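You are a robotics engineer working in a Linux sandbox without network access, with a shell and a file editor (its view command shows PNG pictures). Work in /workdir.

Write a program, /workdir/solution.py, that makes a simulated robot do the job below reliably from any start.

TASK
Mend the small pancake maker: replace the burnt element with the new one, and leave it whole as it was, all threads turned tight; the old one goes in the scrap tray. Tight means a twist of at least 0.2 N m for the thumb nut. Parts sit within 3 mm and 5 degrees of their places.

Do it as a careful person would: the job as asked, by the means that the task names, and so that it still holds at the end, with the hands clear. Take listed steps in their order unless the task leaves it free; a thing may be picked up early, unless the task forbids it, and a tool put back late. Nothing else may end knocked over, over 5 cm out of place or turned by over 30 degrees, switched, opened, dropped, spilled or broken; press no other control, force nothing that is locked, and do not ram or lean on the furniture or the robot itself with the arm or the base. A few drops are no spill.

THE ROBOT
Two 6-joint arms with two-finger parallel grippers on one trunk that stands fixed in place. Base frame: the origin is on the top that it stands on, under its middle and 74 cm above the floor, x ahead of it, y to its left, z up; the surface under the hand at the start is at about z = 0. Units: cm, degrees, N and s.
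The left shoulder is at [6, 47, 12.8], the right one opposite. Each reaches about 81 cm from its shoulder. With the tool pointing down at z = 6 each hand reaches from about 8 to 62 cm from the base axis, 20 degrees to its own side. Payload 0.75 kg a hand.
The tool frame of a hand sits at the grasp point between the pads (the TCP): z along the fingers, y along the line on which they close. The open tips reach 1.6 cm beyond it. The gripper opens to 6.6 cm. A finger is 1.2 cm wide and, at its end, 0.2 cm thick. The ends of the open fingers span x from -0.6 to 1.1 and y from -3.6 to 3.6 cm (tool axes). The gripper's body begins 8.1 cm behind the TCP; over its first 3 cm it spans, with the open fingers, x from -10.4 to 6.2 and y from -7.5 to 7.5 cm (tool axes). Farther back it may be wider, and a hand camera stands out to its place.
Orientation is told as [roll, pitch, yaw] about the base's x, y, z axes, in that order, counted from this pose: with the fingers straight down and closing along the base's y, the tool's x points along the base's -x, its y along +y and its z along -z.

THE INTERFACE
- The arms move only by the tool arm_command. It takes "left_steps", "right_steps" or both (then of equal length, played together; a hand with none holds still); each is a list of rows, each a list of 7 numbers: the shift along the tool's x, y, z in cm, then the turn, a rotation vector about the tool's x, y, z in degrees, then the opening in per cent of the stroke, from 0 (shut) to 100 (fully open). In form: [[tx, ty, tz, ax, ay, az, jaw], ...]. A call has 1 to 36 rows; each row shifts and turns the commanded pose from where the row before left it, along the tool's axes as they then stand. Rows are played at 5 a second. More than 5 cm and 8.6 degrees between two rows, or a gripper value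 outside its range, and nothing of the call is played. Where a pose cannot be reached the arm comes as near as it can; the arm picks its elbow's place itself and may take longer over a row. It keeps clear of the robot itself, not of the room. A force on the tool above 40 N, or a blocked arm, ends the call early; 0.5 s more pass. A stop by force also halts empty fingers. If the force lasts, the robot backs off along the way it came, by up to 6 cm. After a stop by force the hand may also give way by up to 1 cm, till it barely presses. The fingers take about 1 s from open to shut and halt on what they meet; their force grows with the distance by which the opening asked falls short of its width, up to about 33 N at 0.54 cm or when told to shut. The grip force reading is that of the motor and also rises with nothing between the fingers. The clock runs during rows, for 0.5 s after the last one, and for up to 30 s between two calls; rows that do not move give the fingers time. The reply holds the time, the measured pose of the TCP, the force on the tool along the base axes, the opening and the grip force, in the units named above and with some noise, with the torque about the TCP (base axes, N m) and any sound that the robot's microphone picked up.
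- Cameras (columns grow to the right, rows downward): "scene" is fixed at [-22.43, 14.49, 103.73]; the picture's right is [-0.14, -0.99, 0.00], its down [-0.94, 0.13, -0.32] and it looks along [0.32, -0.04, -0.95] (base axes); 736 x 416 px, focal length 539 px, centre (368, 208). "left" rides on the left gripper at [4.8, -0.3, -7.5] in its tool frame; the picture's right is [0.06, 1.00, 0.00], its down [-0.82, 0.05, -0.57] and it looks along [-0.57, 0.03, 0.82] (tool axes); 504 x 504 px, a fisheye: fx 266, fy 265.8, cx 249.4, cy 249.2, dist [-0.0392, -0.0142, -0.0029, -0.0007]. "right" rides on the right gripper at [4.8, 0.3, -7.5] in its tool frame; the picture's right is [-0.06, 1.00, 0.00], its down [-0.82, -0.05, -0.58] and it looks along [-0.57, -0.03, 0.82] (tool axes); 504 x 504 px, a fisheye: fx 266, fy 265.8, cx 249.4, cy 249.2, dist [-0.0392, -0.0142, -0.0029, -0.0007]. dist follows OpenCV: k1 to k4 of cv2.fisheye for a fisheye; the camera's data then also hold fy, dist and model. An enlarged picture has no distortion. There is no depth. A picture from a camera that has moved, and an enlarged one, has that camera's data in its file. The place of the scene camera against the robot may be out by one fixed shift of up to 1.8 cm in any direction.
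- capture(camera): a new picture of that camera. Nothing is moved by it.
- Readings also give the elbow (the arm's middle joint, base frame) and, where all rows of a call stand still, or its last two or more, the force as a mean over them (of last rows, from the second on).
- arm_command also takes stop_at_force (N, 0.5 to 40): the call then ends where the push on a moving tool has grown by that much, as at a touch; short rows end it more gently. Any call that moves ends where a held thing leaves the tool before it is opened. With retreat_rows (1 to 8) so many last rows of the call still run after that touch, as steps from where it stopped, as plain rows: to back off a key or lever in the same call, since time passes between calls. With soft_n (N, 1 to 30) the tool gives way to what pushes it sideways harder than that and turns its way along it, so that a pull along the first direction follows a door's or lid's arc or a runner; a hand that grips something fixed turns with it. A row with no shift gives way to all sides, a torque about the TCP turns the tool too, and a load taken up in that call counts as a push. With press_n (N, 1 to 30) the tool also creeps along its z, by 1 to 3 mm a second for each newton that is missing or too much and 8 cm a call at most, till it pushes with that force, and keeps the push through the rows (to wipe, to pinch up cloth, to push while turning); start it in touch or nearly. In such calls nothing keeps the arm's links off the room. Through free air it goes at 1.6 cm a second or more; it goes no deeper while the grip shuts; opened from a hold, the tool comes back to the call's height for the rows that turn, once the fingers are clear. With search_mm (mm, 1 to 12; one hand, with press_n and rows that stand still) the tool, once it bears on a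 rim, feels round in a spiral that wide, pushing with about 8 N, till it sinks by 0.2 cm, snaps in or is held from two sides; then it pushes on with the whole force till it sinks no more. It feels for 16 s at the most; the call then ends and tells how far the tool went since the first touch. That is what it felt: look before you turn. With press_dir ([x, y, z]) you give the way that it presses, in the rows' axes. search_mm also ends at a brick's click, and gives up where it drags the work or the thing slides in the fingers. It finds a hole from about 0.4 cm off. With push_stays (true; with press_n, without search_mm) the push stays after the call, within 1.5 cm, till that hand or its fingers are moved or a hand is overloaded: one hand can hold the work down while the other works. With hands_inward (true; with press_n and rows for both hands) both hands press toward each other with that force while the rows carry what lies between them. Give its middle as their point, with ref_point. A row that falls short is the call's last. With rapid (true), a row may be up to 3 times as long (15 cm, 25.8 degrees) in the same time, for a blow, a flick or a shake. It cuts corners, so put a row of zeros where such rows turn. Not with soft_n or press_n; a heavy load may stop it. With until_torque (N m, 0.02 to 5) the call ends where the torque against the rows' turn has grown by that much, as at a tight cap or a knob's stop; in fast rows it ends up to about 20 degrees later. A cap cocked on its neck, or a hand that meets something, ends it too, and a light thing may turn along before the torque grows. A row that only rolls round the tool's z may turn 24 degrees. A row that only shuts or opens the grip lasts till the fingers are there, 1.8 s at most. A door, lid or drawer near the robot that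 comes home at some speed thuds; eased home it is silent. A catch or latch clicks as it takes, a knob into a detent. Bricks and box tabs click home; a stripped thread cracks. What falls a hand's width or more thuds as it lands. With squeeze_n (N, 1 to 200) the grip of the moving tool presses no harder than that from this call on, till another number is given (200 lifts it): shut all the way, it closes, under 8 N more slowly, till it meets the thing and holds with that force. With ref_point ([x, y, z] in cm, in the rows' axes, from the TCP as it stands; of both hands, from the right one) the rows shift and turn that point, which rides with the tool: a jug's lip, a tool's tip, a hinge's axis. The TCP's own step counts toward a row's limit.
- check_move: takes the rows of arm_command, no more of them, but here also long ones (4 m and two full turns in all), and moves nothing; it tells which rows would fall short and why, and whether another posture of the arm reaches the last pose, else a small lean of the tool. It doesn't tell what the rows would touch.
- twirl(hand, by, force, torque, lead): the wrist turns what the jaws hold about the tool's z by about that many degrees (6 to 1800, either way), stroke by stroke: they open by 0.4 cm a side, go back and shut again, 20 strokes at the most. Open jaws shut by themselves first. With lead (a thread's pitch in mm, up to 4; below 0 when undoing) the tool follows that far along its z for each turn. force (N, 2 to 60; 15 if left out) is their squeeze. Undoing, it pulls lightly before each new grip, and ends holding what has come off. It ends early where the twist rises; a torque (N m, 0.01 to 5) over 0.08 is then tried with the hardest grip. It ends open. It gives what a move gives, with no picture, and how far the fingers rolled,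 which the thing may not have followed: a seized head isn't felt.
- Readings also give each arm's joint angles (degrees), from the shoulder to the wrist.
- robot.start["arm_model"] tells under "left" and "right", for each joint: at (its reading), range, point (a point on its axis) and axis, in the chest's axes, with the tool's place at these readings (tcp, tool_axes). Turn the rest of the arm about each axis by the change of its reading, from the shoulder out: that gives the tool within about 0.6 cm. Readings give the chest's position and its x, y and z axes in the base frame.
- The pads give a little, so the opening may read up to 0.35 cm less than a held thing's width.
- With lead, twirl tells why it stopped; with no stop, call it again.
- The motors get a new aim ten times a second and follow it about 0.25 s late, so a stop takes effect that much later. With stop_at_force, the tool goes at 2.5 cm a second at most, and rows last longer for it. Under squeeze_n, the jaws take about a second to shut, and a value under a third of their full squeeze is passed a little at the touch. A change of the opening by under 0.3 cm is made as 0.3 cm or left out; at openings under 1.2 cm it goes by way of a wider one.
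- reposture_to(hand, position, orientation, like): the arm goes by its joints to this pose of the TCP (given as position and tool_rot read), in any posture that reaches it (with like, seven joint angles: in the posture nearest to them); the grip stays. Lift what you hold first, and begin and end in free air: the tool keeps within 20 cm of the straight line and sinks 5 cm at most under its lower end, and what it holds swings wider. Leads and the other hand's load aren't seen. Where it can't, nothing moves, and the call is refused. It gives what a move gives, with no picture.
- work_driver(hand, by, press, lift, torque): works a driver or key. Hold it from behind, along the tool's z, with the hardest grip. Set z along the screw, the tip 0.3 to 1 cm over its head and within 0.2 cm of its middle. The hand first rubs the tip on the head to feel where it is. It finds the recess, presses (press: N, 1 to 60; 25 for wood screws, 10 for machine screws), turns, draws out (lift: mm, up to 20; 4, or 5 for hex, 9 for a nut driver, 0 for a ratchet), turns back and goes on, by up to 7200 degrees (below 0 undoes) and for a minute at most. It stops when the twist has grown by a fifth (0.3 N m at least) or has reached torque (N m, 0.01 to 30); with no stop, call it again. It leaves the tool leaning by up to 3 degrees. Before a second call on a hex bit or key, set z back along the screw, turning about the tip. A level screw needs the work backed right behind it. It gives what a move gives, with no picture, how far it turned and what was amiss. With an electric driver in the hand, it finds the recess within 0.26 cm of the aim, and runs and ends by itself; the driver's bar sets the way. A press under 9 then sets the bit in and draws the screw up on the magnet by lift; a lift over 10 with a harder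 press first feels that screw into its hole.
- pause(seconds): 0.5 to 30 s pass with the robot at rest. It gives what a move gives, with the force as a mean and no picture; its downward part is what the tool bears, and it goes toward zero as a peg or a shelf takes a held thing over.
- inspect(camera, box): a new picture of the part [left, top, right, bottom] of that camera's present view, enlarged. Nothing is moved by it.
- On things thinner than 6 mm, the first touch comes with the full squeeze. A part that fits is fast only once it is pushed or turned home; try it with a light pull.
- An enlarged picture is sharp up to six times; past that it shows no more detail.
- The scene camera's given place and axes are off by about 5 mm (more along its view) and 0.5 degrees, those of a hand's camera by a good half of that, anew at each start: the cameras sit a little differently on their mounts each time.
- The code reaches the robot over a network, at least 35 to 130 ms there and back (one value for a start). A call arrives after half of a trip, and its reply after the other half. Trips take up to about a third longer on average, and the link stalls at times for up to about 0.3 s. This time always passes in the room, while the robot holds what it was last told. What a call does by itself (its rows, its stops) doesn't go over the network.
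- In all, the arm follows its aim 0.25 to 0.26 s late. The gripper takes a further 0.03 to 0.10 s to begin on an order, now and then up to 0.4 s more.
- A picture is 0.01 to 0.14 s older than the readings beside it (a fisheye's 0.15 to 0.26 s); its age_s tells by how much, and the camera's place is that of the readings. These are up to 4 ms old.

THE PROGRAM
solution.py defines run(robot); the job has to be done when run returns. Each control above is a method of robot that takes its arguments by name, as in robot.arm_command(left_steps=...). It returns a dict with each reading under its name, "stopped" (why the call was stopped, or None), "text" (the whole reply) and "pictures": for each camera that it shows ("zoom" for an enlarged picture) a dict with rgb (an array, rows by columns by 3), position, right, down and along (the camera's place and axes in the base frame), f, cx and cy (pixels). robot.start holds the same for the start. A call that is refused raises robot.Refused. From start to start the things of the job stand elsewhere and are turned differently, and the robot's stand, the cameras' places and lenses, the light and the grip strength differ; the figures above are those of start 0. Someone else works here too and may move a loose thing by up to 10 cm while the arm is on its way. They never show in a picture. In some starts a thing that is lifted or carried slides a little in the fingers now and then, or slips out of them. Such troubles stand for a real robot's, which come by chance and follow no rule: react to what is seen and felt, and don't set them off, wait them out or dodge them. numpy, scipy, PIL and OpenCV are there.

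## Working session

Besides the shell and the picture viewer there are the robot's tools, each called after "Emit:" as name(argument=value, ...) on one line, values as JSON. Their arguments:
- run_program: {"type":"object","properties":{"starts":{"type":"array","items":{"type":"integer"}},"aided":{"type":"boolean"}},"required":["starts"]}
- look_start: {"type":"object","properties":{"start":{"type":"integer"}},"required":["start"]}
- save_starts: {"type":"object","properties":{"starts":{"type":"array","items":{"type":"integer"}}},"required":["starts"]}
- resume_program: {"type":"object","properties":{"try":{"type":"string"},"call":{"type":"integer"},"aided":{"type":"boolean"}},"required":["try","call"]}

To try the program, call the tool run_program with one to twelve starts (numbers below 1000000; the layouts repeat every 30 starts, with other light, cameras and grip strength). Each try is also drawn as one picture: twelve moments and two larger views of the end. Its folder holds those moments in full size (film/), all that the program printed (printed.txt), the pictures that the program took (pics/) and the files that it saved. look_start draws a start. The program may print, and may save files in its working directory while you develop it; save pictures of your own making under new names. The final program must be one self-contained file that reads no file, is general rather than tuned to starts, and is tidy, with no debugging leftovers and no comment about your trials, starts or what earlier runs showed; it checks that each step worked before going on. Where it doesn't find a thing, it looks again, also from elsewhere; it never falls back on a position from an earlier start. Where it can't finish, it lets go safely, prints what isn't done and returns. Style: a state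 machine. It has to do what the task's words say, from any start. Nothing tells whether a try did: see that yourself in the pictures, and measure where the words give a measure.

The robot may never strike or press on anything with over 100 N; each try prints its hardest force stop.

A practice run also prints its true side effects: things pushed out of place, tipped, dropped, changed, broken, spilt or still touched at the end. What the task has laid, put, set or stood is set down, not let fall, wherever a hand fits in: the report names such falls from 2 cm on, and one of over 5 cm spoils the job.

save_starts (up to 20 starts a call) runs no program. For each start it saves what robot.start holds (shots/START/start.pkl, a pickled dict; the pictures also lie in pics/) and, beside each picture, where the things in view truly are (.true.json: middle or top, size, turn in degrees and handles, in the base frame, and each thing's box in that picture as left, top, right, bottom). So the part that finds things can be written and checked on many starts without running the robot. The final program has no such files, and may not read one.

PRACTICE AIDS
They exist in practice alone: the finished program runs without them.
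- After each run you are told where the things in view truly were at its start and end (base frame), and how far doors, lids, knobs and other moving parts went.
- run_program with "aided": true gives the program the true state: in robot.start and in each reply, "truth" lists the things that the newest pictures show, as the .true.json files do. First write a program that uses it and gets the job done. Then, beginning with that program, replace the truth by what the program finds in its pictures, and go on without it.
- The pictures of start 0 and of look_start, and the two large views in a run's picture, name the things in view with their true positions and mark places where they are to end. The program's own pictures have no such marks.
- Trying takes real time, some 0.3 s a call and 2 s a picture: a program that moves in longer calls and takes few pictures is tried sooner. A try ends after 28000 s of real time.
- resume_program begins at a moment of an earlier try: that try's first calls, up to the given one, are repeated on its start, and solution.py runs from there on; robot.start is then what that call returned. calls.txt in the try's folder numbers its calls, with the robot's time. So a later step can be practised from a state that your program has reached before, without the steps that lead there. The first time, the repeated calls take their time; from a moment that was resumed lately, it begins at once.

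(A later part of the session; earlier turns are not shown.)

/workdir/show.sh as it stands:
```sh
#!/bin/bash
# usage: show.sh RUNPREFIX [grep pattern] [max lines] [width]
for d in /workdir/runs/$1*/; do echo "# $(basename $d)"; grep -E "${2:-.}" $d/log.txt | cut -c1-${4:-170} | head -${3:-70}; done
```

```bash
cd /workdir; cat src/p6_job.py
```

```text
# ---------------------------------------------------------------- the job

SURVEY_POSES = [(-4, 13, 18, 30), (0, 14, 12, 75), (3, 11, 12, -20)]
UNCALIBRATED = (2, 2, 1, 4, 4, 6)
ON_THE_SPOT = (0.5, 0.5, 0.25, 0.7, 0.7, 1.5)
NUT_GRASP = pointing_down(0, 0, 2.85)
NUT_OPENING, NUT_TRAVEL = 4.0, 9.7
THREAD, PITCH, FACET = 2180.0, 0.1, 45.0
NUT_TORQUE, TORQUE_PER_DEGREE = 0.36, 0.0125
NUT_IN_HAND = (0.2, 0.2, 0.2, 2, 2, 0.01)
NUT_SUNK = 0.7
NUT_SEARCH = np.array([(0, 0)] * 4 + [aim for aim in ((0.2, 0), (0, 0.2), (-0.2, 0), (0, -0.2)) for _ in range(2)])
PLATE_GRASP = frame((2.3, HANDLE_Y + 0.14, HANDLE_BOTTOM + 2.08), turn((-8, 0, 0)) @ turn((0, 8, 0)) @ DOWN)
HOLES = np.array([[0, STUD_Y, RIM], [0, -STUD_Y, RIM]])
PLATE_SAG, PLATE_LIFT, PLATE_TRAVEL, PLATE_PACE, PLATE_PUSH = 3.0, 3.6, 10.3, 1.0, 0.25
FAR_GRASP, HANDLE_LENGTH = pointing_down(0, -HANDLE_Y, 5.1, 90), 4.4
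PLATE_WATCH = pointing_down(1, -13, 14.0)
PLATE_IN_HAND, PLATE_LYING = (0.3, 0.1, 0.25, 6, 6, 2), (1, 0.3, 0.1, 0.2, 0.2, 2)
ELEMENT_GRASPS = [frame((0, 0, 3.7), turn((0, -lean, 0))) @ flat(0, 0, 0, flip) @ pointing_down(0.35, 0, 1.35)
                  for flip in (0, 180) for lean in (0, 11, 22, -11, -22, 33)]
IN_HAND = (0.4, 0.2, 0.4, 2, 5, 2)
PRESS_FORCES = (31, 36, 40)
RELAY_COST, RETRY_COST, TRUNK_CLEARANCE = 12.0, 8.0, 8.5
MOST_VISITS, MOST_STEPS = 9, 50
STAGES = {"taking the nuts off": ("survey", "plan_places", "undo_nuts", "lift_nuts", "park_nuts"),
          "taking the plate off": ("take_plate_off",),
          "putting the burnt element in the scrap tray": ("scrap_old",),
          "fitting the new element": ("fit_new", "plug_in", "press_home"),
          "putting the plate on": ("put_plate_on",),
          "screwing the nuts on tight": ("set_nuts_on", "tighten_nuts", "check_work")}
TAKEN_UP_AT = {"undo_nuts": "plan_places", "take_plate_off": "plan_places", "plug_in": "fit_new", "check_work": "tighten_nuts"}


def seat(hand):
    """Where a hand's nut sits on the maker."""
    return frame((0, SIDE[hand] * STUD_Y, PLATE_TOP))


def roll_rows(angle, jaw, rise=0.0, step=23.5):
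    """Rows that roll a hand that points down anticlockwise, seen from above."""
    count = max(1, math.ceil(abs(angle) / (8.0 if rise else step)))
    return [[0, 0, -rise / count, 0, 0, -angle / count, jaw]] * count


def about(point, vector):
    """A turn about a point."""
    return frame(point, turn(vector)) @ inverse(frame(point))


def drooping(angle):
    """The plate with its far end hanging lower than the handle by which it is held."""
    return about((0, HANDLE_Y, 4.2), (angle, 0, 0))


def upright(pose):
    """The pose stood flat on the table."""
    return flat(*pose[:2, 3], 0, yaw_of(pose))


def facing(pose, yaw=0.0):
    """Of the two poses of a part that is nearly the same when turned half round, the one nearer to a yaw."""
    return pose if abs(wrap(yaw_of(pose) - yaw)) <= 90 else pose @ flat(0, 0, 0, 180)


class Job(Handler):
    """The state machine: each state is a method that does one step, checks it and names the next."""

    def __init__(self, robot):
        super().__init__(robot)
        self.first_shots = [Shot(arm, robot.start["pictures"][hand]) for hand, arm in self.arms.items()]
        self.maker = self.tray = self.plate_place = None
        self.nuts = {hand: Thing(NUT, NUT_WIDTH, NUT_AREA) for hand in HANDS}
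        self.plate = Thing(PLATE, HANDLE_WIDTH, PLATE_AREA)
        self.old, self.new = (Thing(part, BLOCK_WIDTH, ELEMENT_AREA) for part in (OLD, NEW))
        self.threaded = {hand: THREAD for hand in HANDS}
        self.tight = set()
        self.current, self.presses = None, 0
        self.nut_places = {}

    def run(self, state="survey"):
        troubles, visits = (Setback, ValueError, self.robot.Refused), []
        while state and len(visits) < MOST_STEPS and (state == "recover" or visits.count(state) < MOST_VISITS):
            visits.append(state)
            self.current = self.current if state == "recover" else state
            try:
                state = getattr(self, state)()
            except troubles as trouble:
                print(f"{state}: {trouble}")
                state = "recover"
        if state:
            reached = [self.current in states for states in STAGES.values()].index(True)
            print("Not done: " + ", ".join(list(STAGES)[reached:]) + ".")
            for hand in HANDS:
                with suppress(*troubles):
                    self.put_down_and_withdraw(hand)

    def put_down_and_withdraw(self, hand):
        """Lowers what a hand holds till it bears, lets go and takes the hand clear."""
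        arm = self.arms[hand]
        if hand in self.loads:
            self.go({hand: shifted(arm.pose, (2.2 - arm.pose[2, 3]) * UP)}, 0.4, stop_at_force=10)
        self.let_go([hand])
        self.go({hand: arm.eased(raised(arm.pose, 16.0))}, 2.0)

    def recover(self):
        """Frees the empty hands, finds what has been lost, and goes back to the step that was broken off."""
        for hand, thing in list(self.loads.items()):
            if hand in self.threaded and (self.current != "lift_nuts" or not self.arms[hand].holds(thing.width)):
                self.release(hand)
            elif not self.arms[hand].holds(thing.width):
                self.release(hand)
                self.lose(thing, thing.pose)
        empty = [hand for hand in HANDS if hand not in self.loads]
        self.let_go(empty)
        self.go({hand: self.arms[hand].eased(raised(self.arms[hand].pose, TRAVEL_HEIGHT)) for hand in empty}, 2.0)
        for thing in list(self.lost):
            thing.pose = self.locate(thing.part, thing.pose)
            self.lost.remove(thing)
        return TAKEN_UP_AT.get(self.current, self.current)

    # ------------------------------------------------------------ looking round

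    def survey(self):
        """Finds the maker, and learns from it where the hands and their cameras truly are."""
        scenes = [self.robot.start["pictures"]["scene"]]

        def shoot_from(goals):
            self.move({hand: self.arms[hand].eased(goal) for hand, goal in goals.items()}, 4.5, rest=2, opening=STROKE)
            scenes.append(self.robot.capture(camera="scene")["pictures"]["scene"])
            return [self.shoot(hand) for hand in HANDS]

        shots = shoot_from({hand: pointing_down(14, 17 * SIDE[hand], 20, 0, 25) for hand in HANDS})
        found = best_of(search(shot.view(), MAKER, slack=UNCALIBRATED) for shot in shots)
        maker = facing(upright(found.pose if found else self.locate(MAKER)))
        for x, y, z, yaw in SURVEY_POSES:
            shots += shoot_from({hand: maker @ pointing_down(x, y * SIDE[hand], z, -yaw * SIDE[hand]) for hand in HANDS})
        for arm in self.arms.values():
            self.calibrate_camera([shot for shot in shots if shot.arm is arm])
        for reaches in (WIDE, NEAR):
            fits = [fit([shot.view()], MAKER, maker, reaches, UNCALIBRATED) for shot in shots]
            sightings = [(shot, found) for shot, found in zip(shots, fits) if found.good]
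            if len({shot.arm for shot, _ in sightings}) < 2:
                raise Setback("the maker is not seen well enough")
            maker = self.calibrate_arms(sightings, maker)
        if min(sum(shot.arm is arm for shot, _ in sightings) for arm in self.arms.values()) < 3:
            raise Setback("the maker is not seen well enough")
        self.maker = maker
        views = [shot.view() for shot in shots[:4] + self.first_shots]
        scenes = [View(scene, camera_pose(scene)) for scene in scenes]
        found = best_of(search(scene, MAKER, around(maker, 4), (2, 2, 0.1, 0.1, 0.1, 2)) for scene in scenes[:2])
        for scene in scenes:
            scene.pose = shifted(scene.pose, (maker - found.pose)[:3, 3] if found else 0)
        elsewhere = ~around(maker, 14)
        for thing, part in ((None, TRAY), (self.new, NEW)):
            found = best_of(search(view, part, elsewhere) for view in views[1::2])
            pose = found.pose if found else self.locate(part, region=elsewhere)
            if thing:
                thing.pose = pose
            else:
                self.tray = upright(pose)
        low = around(maker, 10.5) | around(self.new.pose, 7.5)
        for side in (1, -1):
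            low |= around(maker @ frame((0, 12.5 * side, 0)), 5.0)
        self.room = Room(views + scenes + [shot.view() for shot in shots[4:]], low)
        return "plan_places"

    def taken(self, without=None):
        """The discs of the table that the known things stand on."""
        things = [thing for thing in (self.plate, self.old, self.new, *self.nuts.values())
                  if thing is not without and thing.pose is not None and not thing.hand]
        return np.vstack([discs(MAKER_AREA, self.maker), discs(TRAY_AREA, self.tray)]
                         + [discs(thing.area, thing.pose) for thing in things])

    def effort(self, hand, tool):
        """A cost for a hand to work at a pose."""
        lowest = (apply(tool, GRIPPER_BODY[:, :3])[:, 2] - GRIPPER_BODY[:, 3]).min()
        return self.arms[hand].strain(tool) + self.room.crowding(GRIPPER_BODY, tool) + 2 * max(0.0, 6.0 - lowest) ** 2

    def plan_places(self):
        """Chooses free places on the table for the plate and the nuts, leaving one for passing an element on."""
        self.old.pose = self.maker
        taken = self.taken()
        passing = self.plan_move(self.old, self.tray_places())[2]
        if length((passing - self.tray)[:2, 3]) > 3:
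            taken = np.r_[taken, discs(ELEMENT_AREA + [0, 0, 0, 1], passing)]
        start = self.maker @ PLATE_GRASP
        places = np.array([flat(x, y, -HANDLE_BOTTOM, yaw_of(self.maker) + yaw) for x, y in GRID[::3, ::3].reshape(-1, 2)
                           for yaw in range(-120, 121, 15) if y > -5])
        costs = 4 * np.maximum(0, 2.0 - self.room.space(PLATE_AREA, places, taken)) ** 2
        costs += 0.03 * np.linalg.norm((places @ frame((0, -HANDLE_Y, 0)) - self.maker @ frame((0, -HANDLE_Y, 0)))[:, :2, 3], axis=1)
        costs += 0.03 * np.linalg.norm((places @ PLATE_GRASP - start)[:, :2, 3], axis=1)
        near = np.argsort(costs)[:1500]
        costs[near] += [self.effort("left", place @ PLATE_GRASP) for place in places[near]]
        near = near[np.argsort(costs[near])[:24]]
        load = carried(PLATE_AREA, inverse(PLATE_GRASP))
        ways = [self.way("left", start, place @ PLATE_GRASP, PLATE_TRAVEL, load) for place in places[near]]
        best = np.argmin(costs[near] + [cost for _, cost in ways])
        self.plate_place, route = places[near[best]], ways[best][0]
        swept = np.vstack([discs(load, pose) for a, b in zip(route, route[1:]) for pose in self.arms["left"].between(a, b)[::3]])
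        taken = np.r_[taken, discs(PLATE_AREA, self.plate_place), discs(NUT_AREA, self.plate_place @ PLATE_GRASP)]
        for hand in HANDS:
            stud = self.maker @ seat(hand)
            places = np.array([flat(x, y) for x, y in GRID[around(stud, 20)][::2] if SIDE[hand] * (y - stud[1, 3]) > -3])
            costs = 6 * np.maximum(0, 1.2 - self.room.space(NUT_AREA, places, taken)) ** 2
            costs += 0.15 * np.linalg.norm((places - stud)[:, :2, 3], axis=1)
            costs += 0.7 * np.clip(3 - gap_between(discs(NUT_AREA[:1], places), swept), 0, 6)
            near = np.argsort(costs)[:400]
            costs[near] += [self.effort(hand, place @ NUT_GRASP) for place in places[near]]
            self.nut_places[hand] = places[near[costs[near].argmin()]]
        return "undo_nuts"

    def see_maker(self, view, part, others=()):
        """The maker's pose as one hand's camera has it."""
        found = fit([view], part, self.maker, NEAR, ON_THE_SPOT, others)
        if not found.good:
            found = best_of([fit([view], part, self.maker, WIDE, others=others), search(view, part, around(self.maker, 14))])
        if not found:
            self.maker = facing(upright(self.locate(part, self.maker)))
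            raise Setback("the maker was not where it had been")
        moved = length((found.pose - self.maker)[:2, 3])
        self.maker = facing(upright(found.pose))
        if moved > 1.5:
            raise Setback("the maker has moved")
        return facing(found.pose)

    # ------------------------------------------------------------ the nuts

    def roll_range(self, hands):
        """The yaws between which these hands can roll side by side."""
        ends = [sorted(yaw_of(arm.pose @ frame(axes=DOWN)) + (limit - arm.joints[5]) * np.sign(arm.axes[5, 2])
                       for limit in (-168, 168)) for arm in map(self.arms.get, hands)]
        return max(-120, *[low for low, _ in ends]), min(120, *[high for _, high in ends])

    def nut_on_stud(self, hand, maker):
        return maker @ seat(hand) @ frame((0, 0, PITCH * (THREAD - np.clip(self.threaded[hand], 0, THREAD)) / 360))

    def see_nuts(self, hands):
        """Brings the open hands over the nuts on the maker; gives each nut's height over its seat."""
        self.travel({hand: backed_off(self.maker @ seat(hand) @ NUT_GRASP, 3.3) for hand in hands}, rest=2, opening=STROKE)
        heights = {}
        for hand in hands:
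            view = self.look(hand)
            maker = self.see_maker(view, LIDDED, [(NUT, self.nut_on_stud(own, self.maker)) for own in self.threaded])
            found = fit([view], NUT, self.nut_on_stud(hand, maker), CLOSE, (0.15, 0.15, 0.3, 0.5, 0.5, 0.01))
            if not found.good:
                del self.threaded[hand]
                self.lose(self.nuts[hand], maker @ seat(hand))
                raise Setback("a nut is not on its stud")
            heights[hand] = (inverse(maker @ seat(hand)) @ found.pose)[2, 3]
            self.nuts[hand].pose = flat(*found.pose[:2, 3], self.nut_on_stud(hand, maker)[2, 3])
        return heights

    def reach_for_nuts(self, hands, yaw=0.0):
        """Lowers the open fingers round the nuts; gives the poses that the hands are to have."""
        grasps = {hand: self.nuts[hand].pose @ flat(0, 0, 0, yaw) @ NUT_GRASP for hand in hands}
        self.move({hand: backed_off(grasp, 2.4) for hand, grasp in grasps.items()}, 3.0, opening=NUT_OPENING + 0.5)
        self.move({hand: backed_off(grasp, 0.8) for hand, grasp in grasps.items()}, 0.8)
        self.move(grasps, 0.4, opening=NUT_OPENING)
        return grasps

    def take_nuts(self, hands):
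        self.take({hand: self.nuts[hand] for hand in hands}, squeeze_n=200)

    def stroke(self, grasps, angle, back, drifts):
        """Rolls the hands that hold the nuts by an angle, anticlockwise if positive, then opens and rolls them back."""
        rows, jaw = {}, 100 * NUT_OPENING / STROKE
        for hand in grasps:
            rise = PITCH * angle / 360 * UP
            grasps[hand] = shifted(grasps[hand], rise)
            rows[hand] = (roll_rows(angle, 0) + [[0.0] * 7, [0.0] * 6 + [jaw]] + roll_rows(back[hand], jaw)
                          + [[*(rise + 0.5 * drifts[hand]) @ grasps[hand][:3, :3], 0, 0, 0, jaw]])
< truncated lines 274-432 >
... from elsewhere."""
        view, last = self.look(hand), thing.pose
        found = fit([view], thing.part, last, NEAR, others=others)
        if not found.good or found.share < 0.72:
            found = best_of([found, fit([view], thing.part, last, WIDE, others=others), search(view, thing.part, around(last, 14))])
        thing.pose = found.pose if found else self.locate(thing.part, last)
        if thing is self.plate:
            thing.pose = facing(thing.pose, yaw_of(last))
        return view if found else None

    def find_again(self, hand, thing, others=()):
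        """Sees a thing from the hand that is about to take it; it is a setback if it is not about where it was."""
        last = thing.pose
        view = self.spot(hand, thing, others)
        change = inverse(last) @ thing.pose
        if not view or length(apply(change, thing.part.middle) - thing.part.middle) > 2.0 or length(turn_of(change[:3, :3])) > 15:
            raise Setback(thing.part.name + " is not where it was")
        return view

    def lift_plate(self):
        """Takes the plate deep by its handle with the left hand; the right one helps at the far end to draw it off the studs."""
        arm, plate, under = self.arms["left"], self.plate, [(BASE, self.maker)]
        plate.pose = min((plate.pose, plate.pose @ flat(0, 0, 0, 180)),
                         key=lambda pose: self.effort("left", pose @ PLATE_GRASP) + abs(wrap(yaw_of(pose) - yaw_of(self.maker))))
        helpers = ["right"] if length((plate.pose - self.maker)[:2, 3]) < 3 else []
        hovers = {"left": backed_off(plate.pose @ PLATE_GRASP, 5.8)}
        hovers.update({hand: backed_off(plate.pose @ FAR_GRASP, 5.0) for hand in helpers})
        self.travel(hovers, rest=2, opening=STROKE)
        last = plate.pose
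        try:
            view = self.find_again("left", plate, under)
        finally:
            if helpers and tilt_of(plate.pose) < 3 and abs(plate.pose[2, 3]) < 0.5:
                self.maker = facing(upright(plate.pose), yaw_of(last))
        for level in (0.0, -HANDLE_BOTTOM):
            if tilt_of(plate.pose) < 5 and abs(plate.pose[2, 3] - level) < 1.2:
                plate.pose = fit([view], PLATE, shifted(upright(plate.pose), level * UP), NEAR, PLATE_LYING, under).pose
        far = {hand: (best_of([fit([self.look(hand)], PLATE, plate.pose, NEAR, ON_THE_SPOT, under)]) or plate).pose @ FAR_GRASP
               for hand in helpers}
        grasp = raised(plate.pose @ PLATE_GRASP, 1.9)
        beside = shifted(grasp, plate.pose[:3, 0])
        self.move({hand: [backed_off(pose, 2.4), pose] for hand, pose in far.items()}, 1.0)
        self.settle({"left": shifted(beside, 3.2 * UP)}, 0.15, opening=HANDLE_WIDTH + 1.2)
        self.move({"left": shifted(beside, 0.35 * UP)}, 1.0)
        self.move({"left": [shifted(grasp, 0.35 * UP), grasp]}, 0.3, rest=2)
        self.grip(["left"], HANDLE_WIDTH + 0.6)
        self.nudge({"left": -PLATE_PUSH * UP})
        self.take({"left": plate}, squeeze_n=200)
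        self.check_hold("left", PLATE_LYING, under)
        self.grip(helpers, 0)
        if not all(self.arms[hand].holds(HANDLE_LENGTH) for hand in helpers):
            self.let_go(HANDS)
            raise Setback("the fingers did not close on the plate's far handle")
        lying = arm.pose @ plate.grip
        plate.grip = plate.grip @ drooping(PLATE_SAG)
        for height, pace in ((0.6, 0.2), (3.3, 0.4)):
            lifts = {hand: shifted(pose, height * UP) for hand, pose in far.items()}
            self.move({"left": self.tool_for("left", shifted(lying, height * UP)), **lifts}, pace, rest=2)
        self.let_go(helpers)
        self.back_off(helpers)

    def take_plate(self):
        """Has the plate level in the left hand, high enough to be carried."""
        if not self.plate.hand:
            self.lift_plate()
        for _ in range(3):
            self.check_hold("left", PLATE_IN_HAND, [(BASE, self.maker)], part=PLATE_HELD)
            held = self.arms["left"].pose @ self.plate.grip
            level = flat(*apply(held, PLATE.middle)[:2], max(held[2, 3], PLATE_LIFT), yaw_of(held))
            self.move({"left": self.tool_for("left", level)}, 0.8, rest=2)
            if tilt_of(held) < 2.0:
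                break

    def take_plate_off(self):
        """Lifts the plate off the studs and lays it aside."""
        self.plate.pose = self.maker if self.plate.pose is None else self.plate.pose
        self.take_plate()
        self.old.pose = self.maker
        self.travel({"left": self.tool_for("left", shifted(self.plate_place, 1.5 * UP))}, PLATE_TRAVEL, PLATE_PACE, rest=2)
        self.check_hold("left", PLATE_IN_HAND, part=PLATE_HELD)
        self.lay_plate(self.plate_place)
        return "scrap_old"

    def lay_plate(self, place):
        """Lets the plate down till it bears, takes its weight off the wrist and lets go."""
        self.move({"left": [raised(self.tool_for("left", pose), 2.0) for pose in (place, place @ drooping(PLATE_SAG))]}, 0.4)
        self.let_go(["left"])
        beside = shifted(self.arms["left"].pose, 0.6 * place[:3, 0] + 0.2 * UP)
        self.move({"left": [beside, self.arms["left"].eased(shifted(beside, 4.0 * UP))]}, 2.0, rest=0)
        self.plate.pose = place

    def watch_plate(self, makers, views=None):
        """Sees from both hands how the held plate lies to the maker, which each of them has seen before."""
        views = views or {hand: self.look(hand) for hand in HANDS}
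        views["right"].pose = makers["left"] @ inverse(makers["right"]) @ views["right"].pose
        tool = views["left"].tool
        found = fit(list(views.values()), PLATE_HELD, tool @ self.plate.grip, NEAR, PLATE_IN_HAND, [(BASE, makers["left"])])
        if not found.good or not self.arms["left"].holds(HANDLE_WIDTH):
            raise Setback("the plate is not seen over the maker")
        self.plate.grip = inverse(tool) @ found.pose
        return apply(inverse(makers["left"]) @ found.pose, HOLES) - HOLES

    def put_plate_on(self):
        """Brings the plate back and lets its holes down over the studs, while the right hand watches the far one."""
        self.take_plate()
        self.travel({"left": self.tool_for("left", self.maker @ frame((2.0, 0, PLATE_LIFT))), "right": self.maker @ PLATE_WATCH},
                    PLATE_TRAVEL, PLATE_PACE, rest=2)
        views = {hand: self.look(hand) for hand in HANDS}
        held = views["left"].tool @ self.plate.grip
        makers = {hand: self.see_maker(views[hand], BASE, [(PLATE, held)]) for hand in HANDS[::-1]}
        maker = makers["left"]
        self.watch_plate(makers, views)
        for heights in [(2.3, 1.8)] + [(1.7,)] * 4:
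            for height in heights:
                self.move({"left": self.tool_for("left", shifted(maker, height * UP))}, 0.4, rest=2)
                self.watch_plate(makers)
            self.let_down("left", maker, (1.5, 1.2, 0.8))
            if self.watch_plate(makers)[:, 2].max() < 1.1:
                self.lay_plate(maker)
                return "set_nuts_on"
        raise Setback("the plate does not go over the studs")

    # ------------------------------------------------------------ the elements

    def fetch_element(self, thing, goals):
        """Has an element in a hand, clear of where it lay; gives that hand and the place to take the element to."""
        hand, grasp, place = self.plan_move(thing, goals)
        if not thing.hand:
            arm, others = self.arms[hand], [(BASE, self.maker)]
            hover = arm.eased(backed_off(thing.pose @ grasp, 6.0))
            self.travel({hand: hover}, rest=2, opening=STROKE)
            view = self.find_again(hand, thing, others)
            thing.tried.append((hand, grasp))
            self.settle({hand: backed_off(thing.pose @ grasp, 2.8)}, 0.15, opening=BLOCK_WIDTH + 1.4, rest=2)
            found = fit([view, self.look(hand)], thing.part, thing.pose, CLOSE, others=others)
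            if not found.good:
                raise Setback(thing.part.name + " is not where it was")
            thing.pose = found.pose
            self.settle({hand: thing.pose @ grasp}, pace=1.0)
            self.take({hand: thing}, squeeze_n=200)
            self.move({hand: [shifted(arm.pose, 1.6 * UP), arm.eased(shifted(arm.pose, 3.0 * UP))]}, 0.6, rest=2)
            thing.tried.clear()
        self.check_hold(hand, IN_HAND, [(BASE, self.maker)])
        return hand, place

    def lay_element(self, hand, place):
        """Sets the element in a hand down on its pins."""
        self.travel({hand: self.tool_for(hand, shifted(place, 1.0 * UP))}, 10.0, 3.0, rest=2)
        self.check_hold(hand, IN_HAND)
        self.move({hand: self.tool_for(hand, shifted(place, -0.1 * UP))}, 0.5)
        self.let_go([hand])
        self.back_off([hand], 5.0)

    def in_tray(self, element):
        ring = apply(inverse(self.tray) @ element, (0, 0, RING_Z))
        return np.abs(ring[:2]).max() < 3.2 and ring[2] < 3.8

    def see_tray(self, hand):
        """Sees, from over the tray, whether it is still there."""
        view = self.look(hand)
        others = [(OLD, view.tool @ self.old.grip)]
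        found = fit([view], TRAY, self.tray, NEAR, others=others)
        if found.share < 0.7 or found.count < 12:
            found = search(view, TRAY, around(self.tray, 14))
        last, self.tray = self.tray, upright(found.pose if found else self.locate(TRAY, self.tray))
        if length((self.tray - last)[:2, 3]) > 2.0:
            raise Setback("the scrap tray has moved")

    def scrap_old(self):
        """Pulls the burnt element and brings it to the tray, by way of the table if one hand can't reach both."""
        if not self.old.hand and self.in_tray(self.old.pose):
            return "fit_new"
        hand, place = self.fetch_element(self.old, self.tray_places())
        if self.in_tray(place):
            self.travel({hand: self.arms[hand].eased(raised(self.tool_for(hand, place), 12.0))}, 10.0, 3.0, rest=2)
            self.see_tray(hand)
        self.lay_element(hand, place)
        if self.in_tray(place):
            self.spot(hand, self.old)
        return "scrap_old"

    def fit_new(self):
        """Brings the new element to the maker, by way of the table if one hand can't reach both."""
        hand, place = self.fetch_element(self.new, [self.maker])
        if length((place - self.maker)[:2, 3]) < 3:
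            return "plug_in"
        self.lay_element(hand, place)
        return "fit_new"

    def plug_in(self):
        """Lines the new element's pins up with the socket, lets them in and lets go."""
        hand = self.new.hand
        if not hand:
            return "fit_new"
        self.heard = ""
        self.travel({hand: self.tool_for(hand, shifted(self.maker, 3.0 * UP))}, 10.5, 3.0, rest=2)
        for height in (2.2, 1.7, 1.4):
            view = self.look(hand)
            home = self.see_maker(view, BASE, [(NEW, view.tool @ self.new.grip)])
            self.check_hold(hand, (0.2, 0.1, 0.2, 1, 3, 1), [(BASE, self.maker)], view, NEW_INSIDE)
            self.move({hand: self.tool_for(hand, shifted(home, height * UP))}, 0.4, rest=2)
        if not self.let_down(hand, home, (1.0, 0.6)) and not self.feel_way(hand, home, 0.7):
            raise Setback("the pins do not go into the socket")
        self.let_down(hand, home, (0.3,))
        self.let_go([hand])
        self.back_off([hand], 3.5)
        return "press_home"

    def press_home(self):
        """Presses on the element's block with the fingertips till it is heard to snap in, harder at each try."""
        presses = [(hand, pointing_down(0.35, 0, 6.5, yaw)) for hand in HANDS for yaw in (0, 180)]
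        hand, press = min(presses, key=lambda way: self.effort(way[0], self.maker @ way[1]) - self.arms[way[0]].stretch(self.maker @ way[1])
                          + 0.02 * length(turn_of((inverse(self.arms[way[0]].pose) @ self.maker @ way[1])[:3, :3])))
        arm = self.arms[hand]
        self.travel({hand: self.maker @ backed_off(press, 2.0)}, rest=2, opening=STROKE)
        view = self.look(hand)
        maker = self.see_maker(view, BASE, [(NEW, self.maker)])
        found = fit([view], NEW_INSIDE, shifted(maker, 0.1 * UP), CLOSE, (0.1, 0.1, 0.3, 2, 2, 2), [(BASE, maker)])
        if not found.good or (inverse(maker) @ found.pose)[2, 3] > 0.8:
            self.spot(hand, self.new, [(BASE, maker)])
            if length((self.new.pose - maker)[:3, 3]) > 0.8:
                return "fit_new"
        if "snap" in self.heard:
            self.back_off([hand])
            return "put_plate_on"
        force = PRESS_FORCES[min(self.presses, len(PRESS_FORCES) - 1)]
        self.presses += 1
        self.move({hand: maker @ backed_off(press, 1.2)}, 1.0, opening=2.0, rest=3)
        self.move({hand: maker @ press}, 0.3)
        for _ in range(8):
            stopped = self.go({hand: shifted(arm.pose, -0.03 * np.clip(force - arm.force[2], 4, 16) * UP)}, 0.2, rest=2)
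            if stopped or "snap" in self.heard or arm.force[2] > force - 1:
                break
        return "press_home"

    def tray_places(self):
        return [self.tray @ flat(0, 0, TRAY_FLOOR, yaw) @ ON_ITS_PINS for yaw in range(0, 360, 30)]

    def plan_move(self, thing, goals):
        """The hand, the grasp and the place for an element's next move: to a goal, or to where the other hand can take it on."""
        def efforts(hand, poses, grasps=ELEMENT_GRASPS):
            return np.array([[self.effort(hand, pose @ grasp) for grasp in grasps] for pose in poses])

        spots = np.array([flat(x, y) for x, y in GRID[::2, ::2].reshape(-1, 2)
                          if x > TRUNK_CLEARANCE and all(length(arm.shoulder[:2] - (x, y)) < 62 for arm in self.arms.values())])
        cramp = 4 * np.maximum(0, 2.0 - self.room.space(ELEMENT_AREA, spots, self.taken(thing))) ** 2
        roomy = np.argsort(cramp + 0.02 * np.abs(spots[:, 1, 3]))[:30]
        stops = [spot @ flat(0, 0, 0, yaw) @ ON_ITS_PINS for spot in spots[roomy] for yaw in range(0, 360, 45)]
        plans = []
        for hand in [thing.hand] if thing.hand else HANDS:
            grasps = [inverse(thing.grip)] if thing.hand else ELEMENT_GRASPS
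            failures = [sum(who == hand and how is grasp for who, how in thing.tried) for grasp in grasps]
            taking = 0 if thing.hand else efforts(hand, [thing.pose]) + RETRY_COST * np.array(failures)
            handing_on = (efforts(other(hand), stops) + efforts(other(hand), goals).min(axis=0)).min(axis=1)
            extra = np.r_[np.zeros(len(goals)), RELAY_COST + handing_on + np.repeat(cramp[roomy], 8)]
            costs = taking + efforts(hand, goals + stops, grasps) + extra[:, None]
            place, grasp = np.unravel_index(costs.argmin(), costs.shape)
            plans.append((costs.min(), hand, grasps[grasp], (goals + stops)[place]))
        return min(plans, key=lambda plan: plan[0])[1:]


def run(robot):
    Job(robot).run()
```

```bash
cd /workdir; sed -n 272,435p src/p6_job.py
```

```text
            rows[hand] = (roll_rows(angle, 0) + [[0.0] * 7, [0.0] * 6 + [jaw]] + roll_rows(back[hand], jaw)
                          + [[*(rise + 0.5 * drifts[hand]) @ grasps[hand][:3, :3], 0, 0, 0, jaw]])
            self.release(hand)
        stopped = self.play(rows)
        for hand in grasps:
            self.threaded[hand] -= angle
        if stopped:
            raise Setback("a stroke was stopped: " + stopped)

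    def spin_nuts(self, grasps, total, span):
        """Turns the nuts on their studs by about an angle, in strokes of whole facets so that no grip twists them."""
        while abs(total) >= FACET:
            angle = math.copysign(max(1, min(abs(total), span) // FACET) * FACET, total)
            drifts = {hand: (grasp - self.arms[hand].pose)[:3, 3] for hand, grasp in grasps.items()}
            self.take_nuts(grasps)
            self.stroke(grasps, angle, dict.fromkeys(grasps, -angle), drifts)
            total -= angle

    def undo_nuts(self):
        """Unscrews the nuts, pulling lightly in the last stroke so that they leave their threads."""
        hands = list(self.threaded)
        if not hands:
            return "take_plate_off"
        for hand, height in self.see_nuts(hands).items():
            self.threaded[hand] = max(self.threaded[hand], min(THREAD, THREAD - 360 * (height + 0.05) / PITCH))
        low, high = self.roll_range(hands)
        self.spin_nuts(self.reach_for_nuts(hands, low), max(0.0, min(self.threaded.values()) - 20), high - low)
        self.take_nuts(hands)
        self.nudge({hand: 0.35 * UP for hand in hands})
        self.play({hand: roll_rows(32, 0, 0.25) + roll_rows(high - low - 32, 0) for hand in hands}, until_torque=0.25)
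        for hand in hands:
            self.threaded[hand] = max(0.0, self.threaded[hand] + low)
        return "lift_nuts"

    def lift_nuts(self):
        """Lifts the nuts a little and sees whether they have left their studs; lets go of those that have not."""
        height, hands = PLATE_TOP + 1.4 + NUT_GRASP[2, 3], list(self.loads)
        self.move({hand: raised(self.arms[hand].pose, height) for hand in hands}, 0.6, rest=0)
        self.play({hand: roll_rows(-yaw_of(self.arms[hand].pose @ frame(axes=DOWN)), 0) + [[0.0] * 7] for hand in hands})
        stuck = []
        for hand in hands:
            view = self.check_hold(hand, NUT_IN_HAND)
            held = view.tool @ self.nuts[hand].grip
            found = fit([view], LIDDED, self.maker, NEAR, (1, 1, 1, 3, 3, 3), [(NUT, held)])
            if found.good and (inverse(found.pose @ seat(hand)) @ held)[2, 3] < 0.8:
                stuck.append(hand)
            else:
                self.threaded.pop(hand, None)
        self.move({hand: shifted(self.arms[hand].pose, (0.5 - self.height_over(hand, self.maker @ seat(hand))) * UP) for hand in stuck}, 0.4)
        self.let_go(stuck)
        self.back_off(stuck)
        return "park_nuts"

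    def park_nuts(self):
        """Stands the nuts that are in the hands on the table."""
        hands = list(self.loads)
        self.travel({hand: self.nut_places[hand] @ backed_off(NUT_GRASP, 0.8) for hand in hands}, NUT_TRAVEL, 3.0)
        self.move({hand: shifted(self.arms[hand].pose, -(self.height_over(hand, np.eye(4)) + 0.05) * UP) for hand in hands}, 0.5)
        self.let_go(hands)
        self.back_off(hands)
        return "undo_nuts"

    def fetch_nuts(self, hands):
        self.travel({hand: flat(*self.nuts[hand].pose[:2, 3]) @ backed_off(NUT_GRASP, 4.5) for hand in hands}, rest=2, opening=STROKE)
        for hand in hands:
            self.nuts[hand].pose = flat(*self.nuts[hand].pose[:2, 3])
            self.find_again(hand, self.nuts[hand])
            self.nuts[hand].pose = flat(*self.nuts[hand].pose[:3, 3])
        self.reach_for_nuts(hands)
        self.take_nuts(hands)

    def see_stud(self, hand):
        """Where the seat round a hand's stud is, as that hand's camera has it."""
        view = self.check_hold(hand, (0.2, 0.2, 0.15, 0.5, 0.5, 0.01))
        others = [(NUT, view.tool @ self.nuts[hand].grip)]
        guess = self.see_maker(view, LIDDED, others) @ seat(hand)
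        found = fit([view], STUD, guess, CLOSE, (0.15, 0.15, 0.02, 0.1, 0.1, 0.01), others)
        return (found.pose if found.good else guess)[:3, 3]

    def set_nuts_on(self):
        """Brings the nuts to the studs, slides them about under a light push till they sink, and starts them."""
        hands = [hand for hand in HANDS if hand not in self.threaded]
        if any(hand not in self.loads for hand in hands):
            self.fetch_nuts([hand for hand in hands if hand not in self.loads])
        self.travel({hand: self.maker @ seat(hand) @ frame((2.2, 0, 0)) @ backed_off(NUT_GRASP, 1.8) for hand in hands},
                    NUT_TRAVEL, 3.0, rest=2)
        studs = {hand: self.see_stud(hand) for hand in hands}

        def offset(hand):
            return (self.arms[hand].pose @ self.nuts[hand].grip)[:3, 3] - studs[hand]

        def push(hand, force):
            return -0.025 * max(0.0, force - self.arms[hand].force[2]) * UP

        for height in (1.5, 1.15, 0.8, 0.45):
            self.move({hand: pointing_down(*studs[hand] + height * UP - DOWN @ self.nuts[hand].grip[:3, 3]) for hand in hands}, 0.4, rest=2)
        for aim in NUT_SEARCH:
            caught = [hand for hand in hands if offset(hand)[2] > NUT_SUNK]
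            if caught:
                self.nudge({hand: np.r_[np.clip(2.0 * (aim - offset(hand)[:2]), -0.3, 0.3), 0] + push(hand, 5) for hand in caught})
        self.nudge({hand: push(hand, 8) for hand in hands})
        angle = self.roll_range(hands)[0]
        self.play({hand: roll_rows(angle, 0) for hand in hands}, until_torque=0.25)
        sunk = [hand for hand in hands if offset(hand)[2] < NUT_SUNK]
        self.nudge({hand: (0.25 if hand in sunk else 1.5) * UP for hand in hands})
        self.threaded.update(dict.fromkeys(sunk, -angle))
        self.let_go(sunk)
        self.back_off(sunk, 3.0)
        if sunk != hands:
            raise Setback("a nut does not go onto its stud")
        return "tighten_nuts"

    def twist(self, hand, span):
        """Rolls a hand that holds its nut clockwise, by a span at most, till the nut is tight; gives the angle rolled."""
        arm = self.arms[hand]
        start = arm.joints[5]
        self.play({hand: roll_rows(-5, 0) + [[0.0] * 7] * 2})
        friction = min(0.1, arm.moment[2])
        self.play({hand: roll_rows(50 - span, 0, step=12)}, until_torque=0.1)
        for _ in range(20):
            if abs(arm.joints[5] - start) > span - 15 or not arm.holds(NUT_WIDTH) or hand in self.tight:
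                break
            missing = NUT_TORQUE + friction - arm.moment[2]
            if self.play({hand: roll_rows(-np.clip(missing / TORQUE_PER_DEGREE + 2, 2, 14), 0, step=7) + [[0.0] * 7] * 2}):
                raise Setback("a hand was stopped while tightening")
            if arm.moment[2] - friction >= NUT_TORQUE:
                self.tight.add(hand)
        return abs(arm.joints[5] - start)

    def tighten_nuts(self):
        """Runs the nuts down, then tightens one at a time while the other hand holds the maker still by the other."""
        if len(self.threaded) < 2:
            return "set_nuts_on"
        self.see_nuts(HANDS)
        low, high = self.roll_range(HANDS)
        grasps = self.reach_for_nuts(HANDS, high)
        self.spin_nuts(grasps, min(0.0, max(self.threaded.values()) + 70 - THREAD), high - low)
        for _ in range(4):
            self.take_nuts(HANDS)
            rolled = {hand: 0.0 if hand in self.tight else self.twist(hand, high - low) for hand in HANDS}
            for hand in HANDS:
                self.threaded[hand] += rolled[hand]
            if len(self.tight) == 2:
                self.let_go(HANDS)
                return "check_work"
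            self.stroke(grasps, 0.0, rolled, dict.fromkeys(HANDS, 0.0))
        raise Setback("a nut does not get tight")

    def check_work(self):
        """Sees that the nuts are down on the plate, and takes the hands away."""
        self.back_off(HANDS, 3.0)
        if max(self.see_nuts(HANDS).values()) > 0.45:
            self.tight.clear()
            raise Setback("a nut is not down on the plate")
        self.travel({hand: self.rest(hand) for hand in HANDS})
        print("The pancake maker is mended.")

    # ------------------------------------------------------------ the plate

    def spot(self, hand, thing, others=()):
        """Sees where a thing now lies; gives the view, or None if it had to be looked for from elsewhere."""
        view, last = self.look(hand), thing.pose
        found = fit([view], thing.part, last, NEAR, others=others)
        if not found.good or found.share < 0.72:
```

```bash
cd /workdir; ./show.sh 050 'CYCLE|GRIP|BEFORE|put_plate_on:' 400 130 | grep -v '^   \[' | awk '/^#/{p=($2~/121|126|139|101|127/)} p' | head -150
```

```text
# 050_start101
BEFORE 5.295934475051242 7.1
GRIP lifted [  2.52  14.63   5.26 -12.14  10.57   0.33] 2.59 32.6 Fz -7.1
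CYCLE 1 1.8 0.001
BEFORE 2.0319957916678124 9.1
GRIP lifted [  2.64  14.63   5.25 -11.01  10.97   0.28] 2.56 32.9 Fz -4.5
GRIP there [  2.65  14.61   5.22 -10.94  11.85  -0.03] 2.56 32.7 Fz -2.7
GRIP back [  2.67  14.61   5.16 -10.45  13.24  -0.03] 2.56 33.7 Fz -1.9
CYCLE 2 1.8 0.25
BEFORE 2.0085376368154613 19.5
GRIP lifted [  2.56  14.61   5.25 -10.6    8.66   0.05] 2.52 33.1 Fz -5.0
GRIP there [  2.57  14.6    5.24 -10.49   9.13  -0.12] 2.56 33.2 Fz -2.6
GRIP back [ 2.58 14.6   5.18 -9.99 10.32 -0.05] 2.56 33.3 Fz -2.1
CYCLE 3 1.0 0.001
BEFORE 2.0084960184265306 17.2
GRIP lifted [  2.69  14.62   5.22 -11.13  10.18  -0.06] 2.56 33.2 Fz -3.7
GRIP there [  2.71  14.61   5.21 -10.99  10.99  -0.37] 2.56 32.8 Fz -2.8
GRIP back [  2.72  14.61   5.15 -10.53  12.38  -0.4 ] 2.56 32.7 Fz -2.8
CYCLE 4
BEFORE 2.010408370903633 20.0
GRIP lifted [  2.58  14.61   5.22 -10.61   8.85  -0.05] 2.56 33.2 Fz -4.4
# 050_start121
BEFORE 5.429483071387369 7.2
GRIP lifted [  2.63  14.62   5.3  -10.04  15.41   0.18] 2.54 32.7 Fz -4.0
CYCLE 1 1.8 0.001
BEFORE 2.2388596955154876 9.4
GRIP lifted [  2.52  14.65   5.41 -10.64  11.22   0.62] 2.54 33.1 Fz -5.3
GRIP there [  2.53  14.64   5.37 -10.61  12.25   0.43] 2.54 33.1 Fz -2.7
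GRIP back [  2.54  14.63   5.31 -10.44  12.91   0.39] 2.54 32.8 Fz -3.2
CYCLE 2 1.8 0.25
BEFORE 2.23975671073105 13.8
GRIP lifted [  2.52  14.65   5.41 -10.67  11.08   0.58] 2.54 33.1 Fz -5.0
GRIP there [  2.53  14.64   5.36 -10.52  12.24   0.41] 2.54 32.9 Fz -2.8
GRIP back [  2.55  14.63   5.3  -10.16  13.25   0.5 ] 2.54 33.1 Fz -2.6
CYCLE 3 1.0 0.001
BEFORE 2.248716553005175 6.8
GRIP lifted [  2.54  14.66   5.41 -10.71  12.07   0.71] 2.54 32.9 Fz -4.2
GRIP there [  2.55  14.64   5.36 -10.36  13.27   0.58] 2.54 33.1 Fz -4.5
GRIP back [  2.57  14.63   5.28 -10.06  14.48   0.6 ] 2.54 33.4 Fz -3.1
CYCLE 4
BEFORE 2.248542713368596 10.8
GRIP lifted [  2.55  14.65   5.4  -10.65  11.1    0.64] 2.54 33.1 Fz -4.3
put_plate_on: a move was stopped: stopped in row 7 (left hand): the held thing left the tool; the commanded pose is now the measur
CYCLE 4
BEFORE 2.2266684595857393 13.5
put_plate_on: a move was stopped: stopped in row 8 (left hand): the held thing left the tool; the commanded pose is now the measur
CYCLE 4
BEFORE 2.243406090069862 11.4
GRIP lifted [  2.53  14.65   5.41 -10.73  10.88   0.55] 2.54 33.2 Fz -5.4
# 050_start126
BEFORE 5.396502733574423 12.3
GRIP lifted [  2.64  14.67   5.05 -15.32   9.07  -1.17] 2.6 32.9 Fz -5.1
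CYCLE 1 1.8 0.001
BEFORE 2.162985661722289 14.4
put_plate_on: a move was stopped: stopped in row 5 (left hand): the held thing left the tool; the commanded pose is now the measur
CYCLE 2 1.8 0.25
BEFORE 2.165625104999535 20.1
GRIP lifted [ 2.62 14.59  5.22 -9.69 11.25 -0.03] 2.55 32.8 Fz -3.5
GRIP there [  2.61  14.6    5.24 -10.39  10.6   -0.29] 2.55 32.6 Fz -3.7
GRIP back [ 2.63 14.6   5.21 -9.97 11.78 -0.4 ] 2.55 32.9 Fz -1.9
CYCLE 3 1.0 0.001
BEFORE 2.16342316214848 12.3
GRIP lifted [ 2.62 14.6   5.21 -9.98 13.59  0.35] 2.55 32.5 Fz -4.8
GRIP there [  2.61  14.61   5.26 -10.58  12.95  -0.04] 2.55 33.3 Fz -2.3
GRIP back [  2.63  14.61   5.21 -10.44  13.88  -0.14] 2.55 33.1 Fz -2.3
CYCLE 4
BEFORE 2.136332433837112 19.6
put_plate_on: a move was stopped: stopped in row 5 (left hand): the held thing left the tool; the commanded pose is now the measur
CYCLE 4
BEFORE 2.135311207118836 19.9
GRIP lifted [  2.56  14.61   5.28 -10.57   9.41   0.07] 2.55 33.2 Fz -7.6
# 050_start127
BEFORE 5.426349343241521 9.0
GRIP lifted [  2.56  14.64   5.33 -11.19  11.88   0.41] 2.58 32.9 Fz -4.9
CYCLE 1 1.8 0.001
BEFORE 2.198841163063051 5.4
GRIP lifted [  2.51  14.64   5.39 -10.8   10.18   0.69] 2.55 32.8 Fz -3.5
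GRIP there [  2.52  14.62   5.34 -10.78  11.28   0.51] 2.55 33.2 Fz -1.6
GRIP back [  2.53  14.62   5.29 -10.38  12.01   0.61] 2.55 32.6 Fz -2.1
CYCLE 2 1.8 0.25
BEFORE 2.2001360585757226 17.4
GRIP lifted [  2.56  14.62   5.36 -10.46   9.29   0.37] 2.53 32.7 Fz -5.0
GRIP there [  2.56  14.61   5.32 -10.36  10.19   0.2 ] 2.53 32.9 Fz -2.2
GRIP back [  2.58  14.6    5.28 -10.17  10.99   0.18] 2.53 33.2 Fz -3.0
CYCLE 3 1.0 0.001
BEFORE 2.2099550917793813 8.5
GRIP lifted [  2.53  14.63   5.4  -10.64  10.88   0.82] 2.55 33.6 Fz -4.5
GRIP there [  2.53  14.63   5.34 -10.73  11.88   0.65] 2.55 32.9 Fz -2.6
GRIP back [  2.55  14.62   5.29 -10.38  12.68   0.66] 2.55 33.3 Fz -2.0
CYCLE 4
BEFORE 2.189437196691024 22.9
GRIP lifted [  2.56  14.62   5.35 -10.37   9.76   0.37] 2.53 33.1 Fz -4.7
# 050_start139
BEFORE 5.382050716434439 10.5
GRIP lifted [  2.54  14.64   5.37 -10.97  10.79   0.01] 2.55 33.0 Fz -7.3
CYCLE 1 1.8 0.001
BEFORE 2.116345590701184 16.8
GRIP lifted [  2.55  14.65   5.44 -10.33  11.31   0.69] 2.55 33.0 Fz -4.1
GRIP there [  2.67  14.7    5.38 -12.26  17.57   1.73] 2.63 32.8 Fz -2.0
GRIP back [  2.69  14.68   5.27 -11.86  19.45   1.68] 2.63 33.4 Fz -2.9
CYCLE 2 1.8 0.25
BEFORE 2.1316511851197406 27.5
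GRIP lifted [  2.54  14.64   5.4  -10.37   8.16   0.1 ] 2.55 32.6 Fz -4.2
GRIP there [  2.55  14.62   5.38 -10.03   9.2   -0.08] 2.55 33.6 Fz -2.5
GRIP back [ 2.51 14.66  5.56 -9.64  9.72  1.06] 2.55 33.4 Fz -2.8
CYCLE 3 1.0 0.001
BEFORE 2.125819064979148 18.3
put_plate_on: a move was stopped: stopped in row 8 (left hand): the held thing left the tool; the commanded pose is now the measur
CYCLE 4
BEFORE 2.136817568442411 21.7
put_plate_on: a move was stopped: stopped in row 7 (left hand): the held thing left the tool; the commanded pose is now the measur
CYCLE 4
BEFORE 2.1250791622647514 22.9
GRIP lifted [  2.55  14.64   5.42 -10.23   9.27   0.31] 2.55 33.1 Fz -4.7
```

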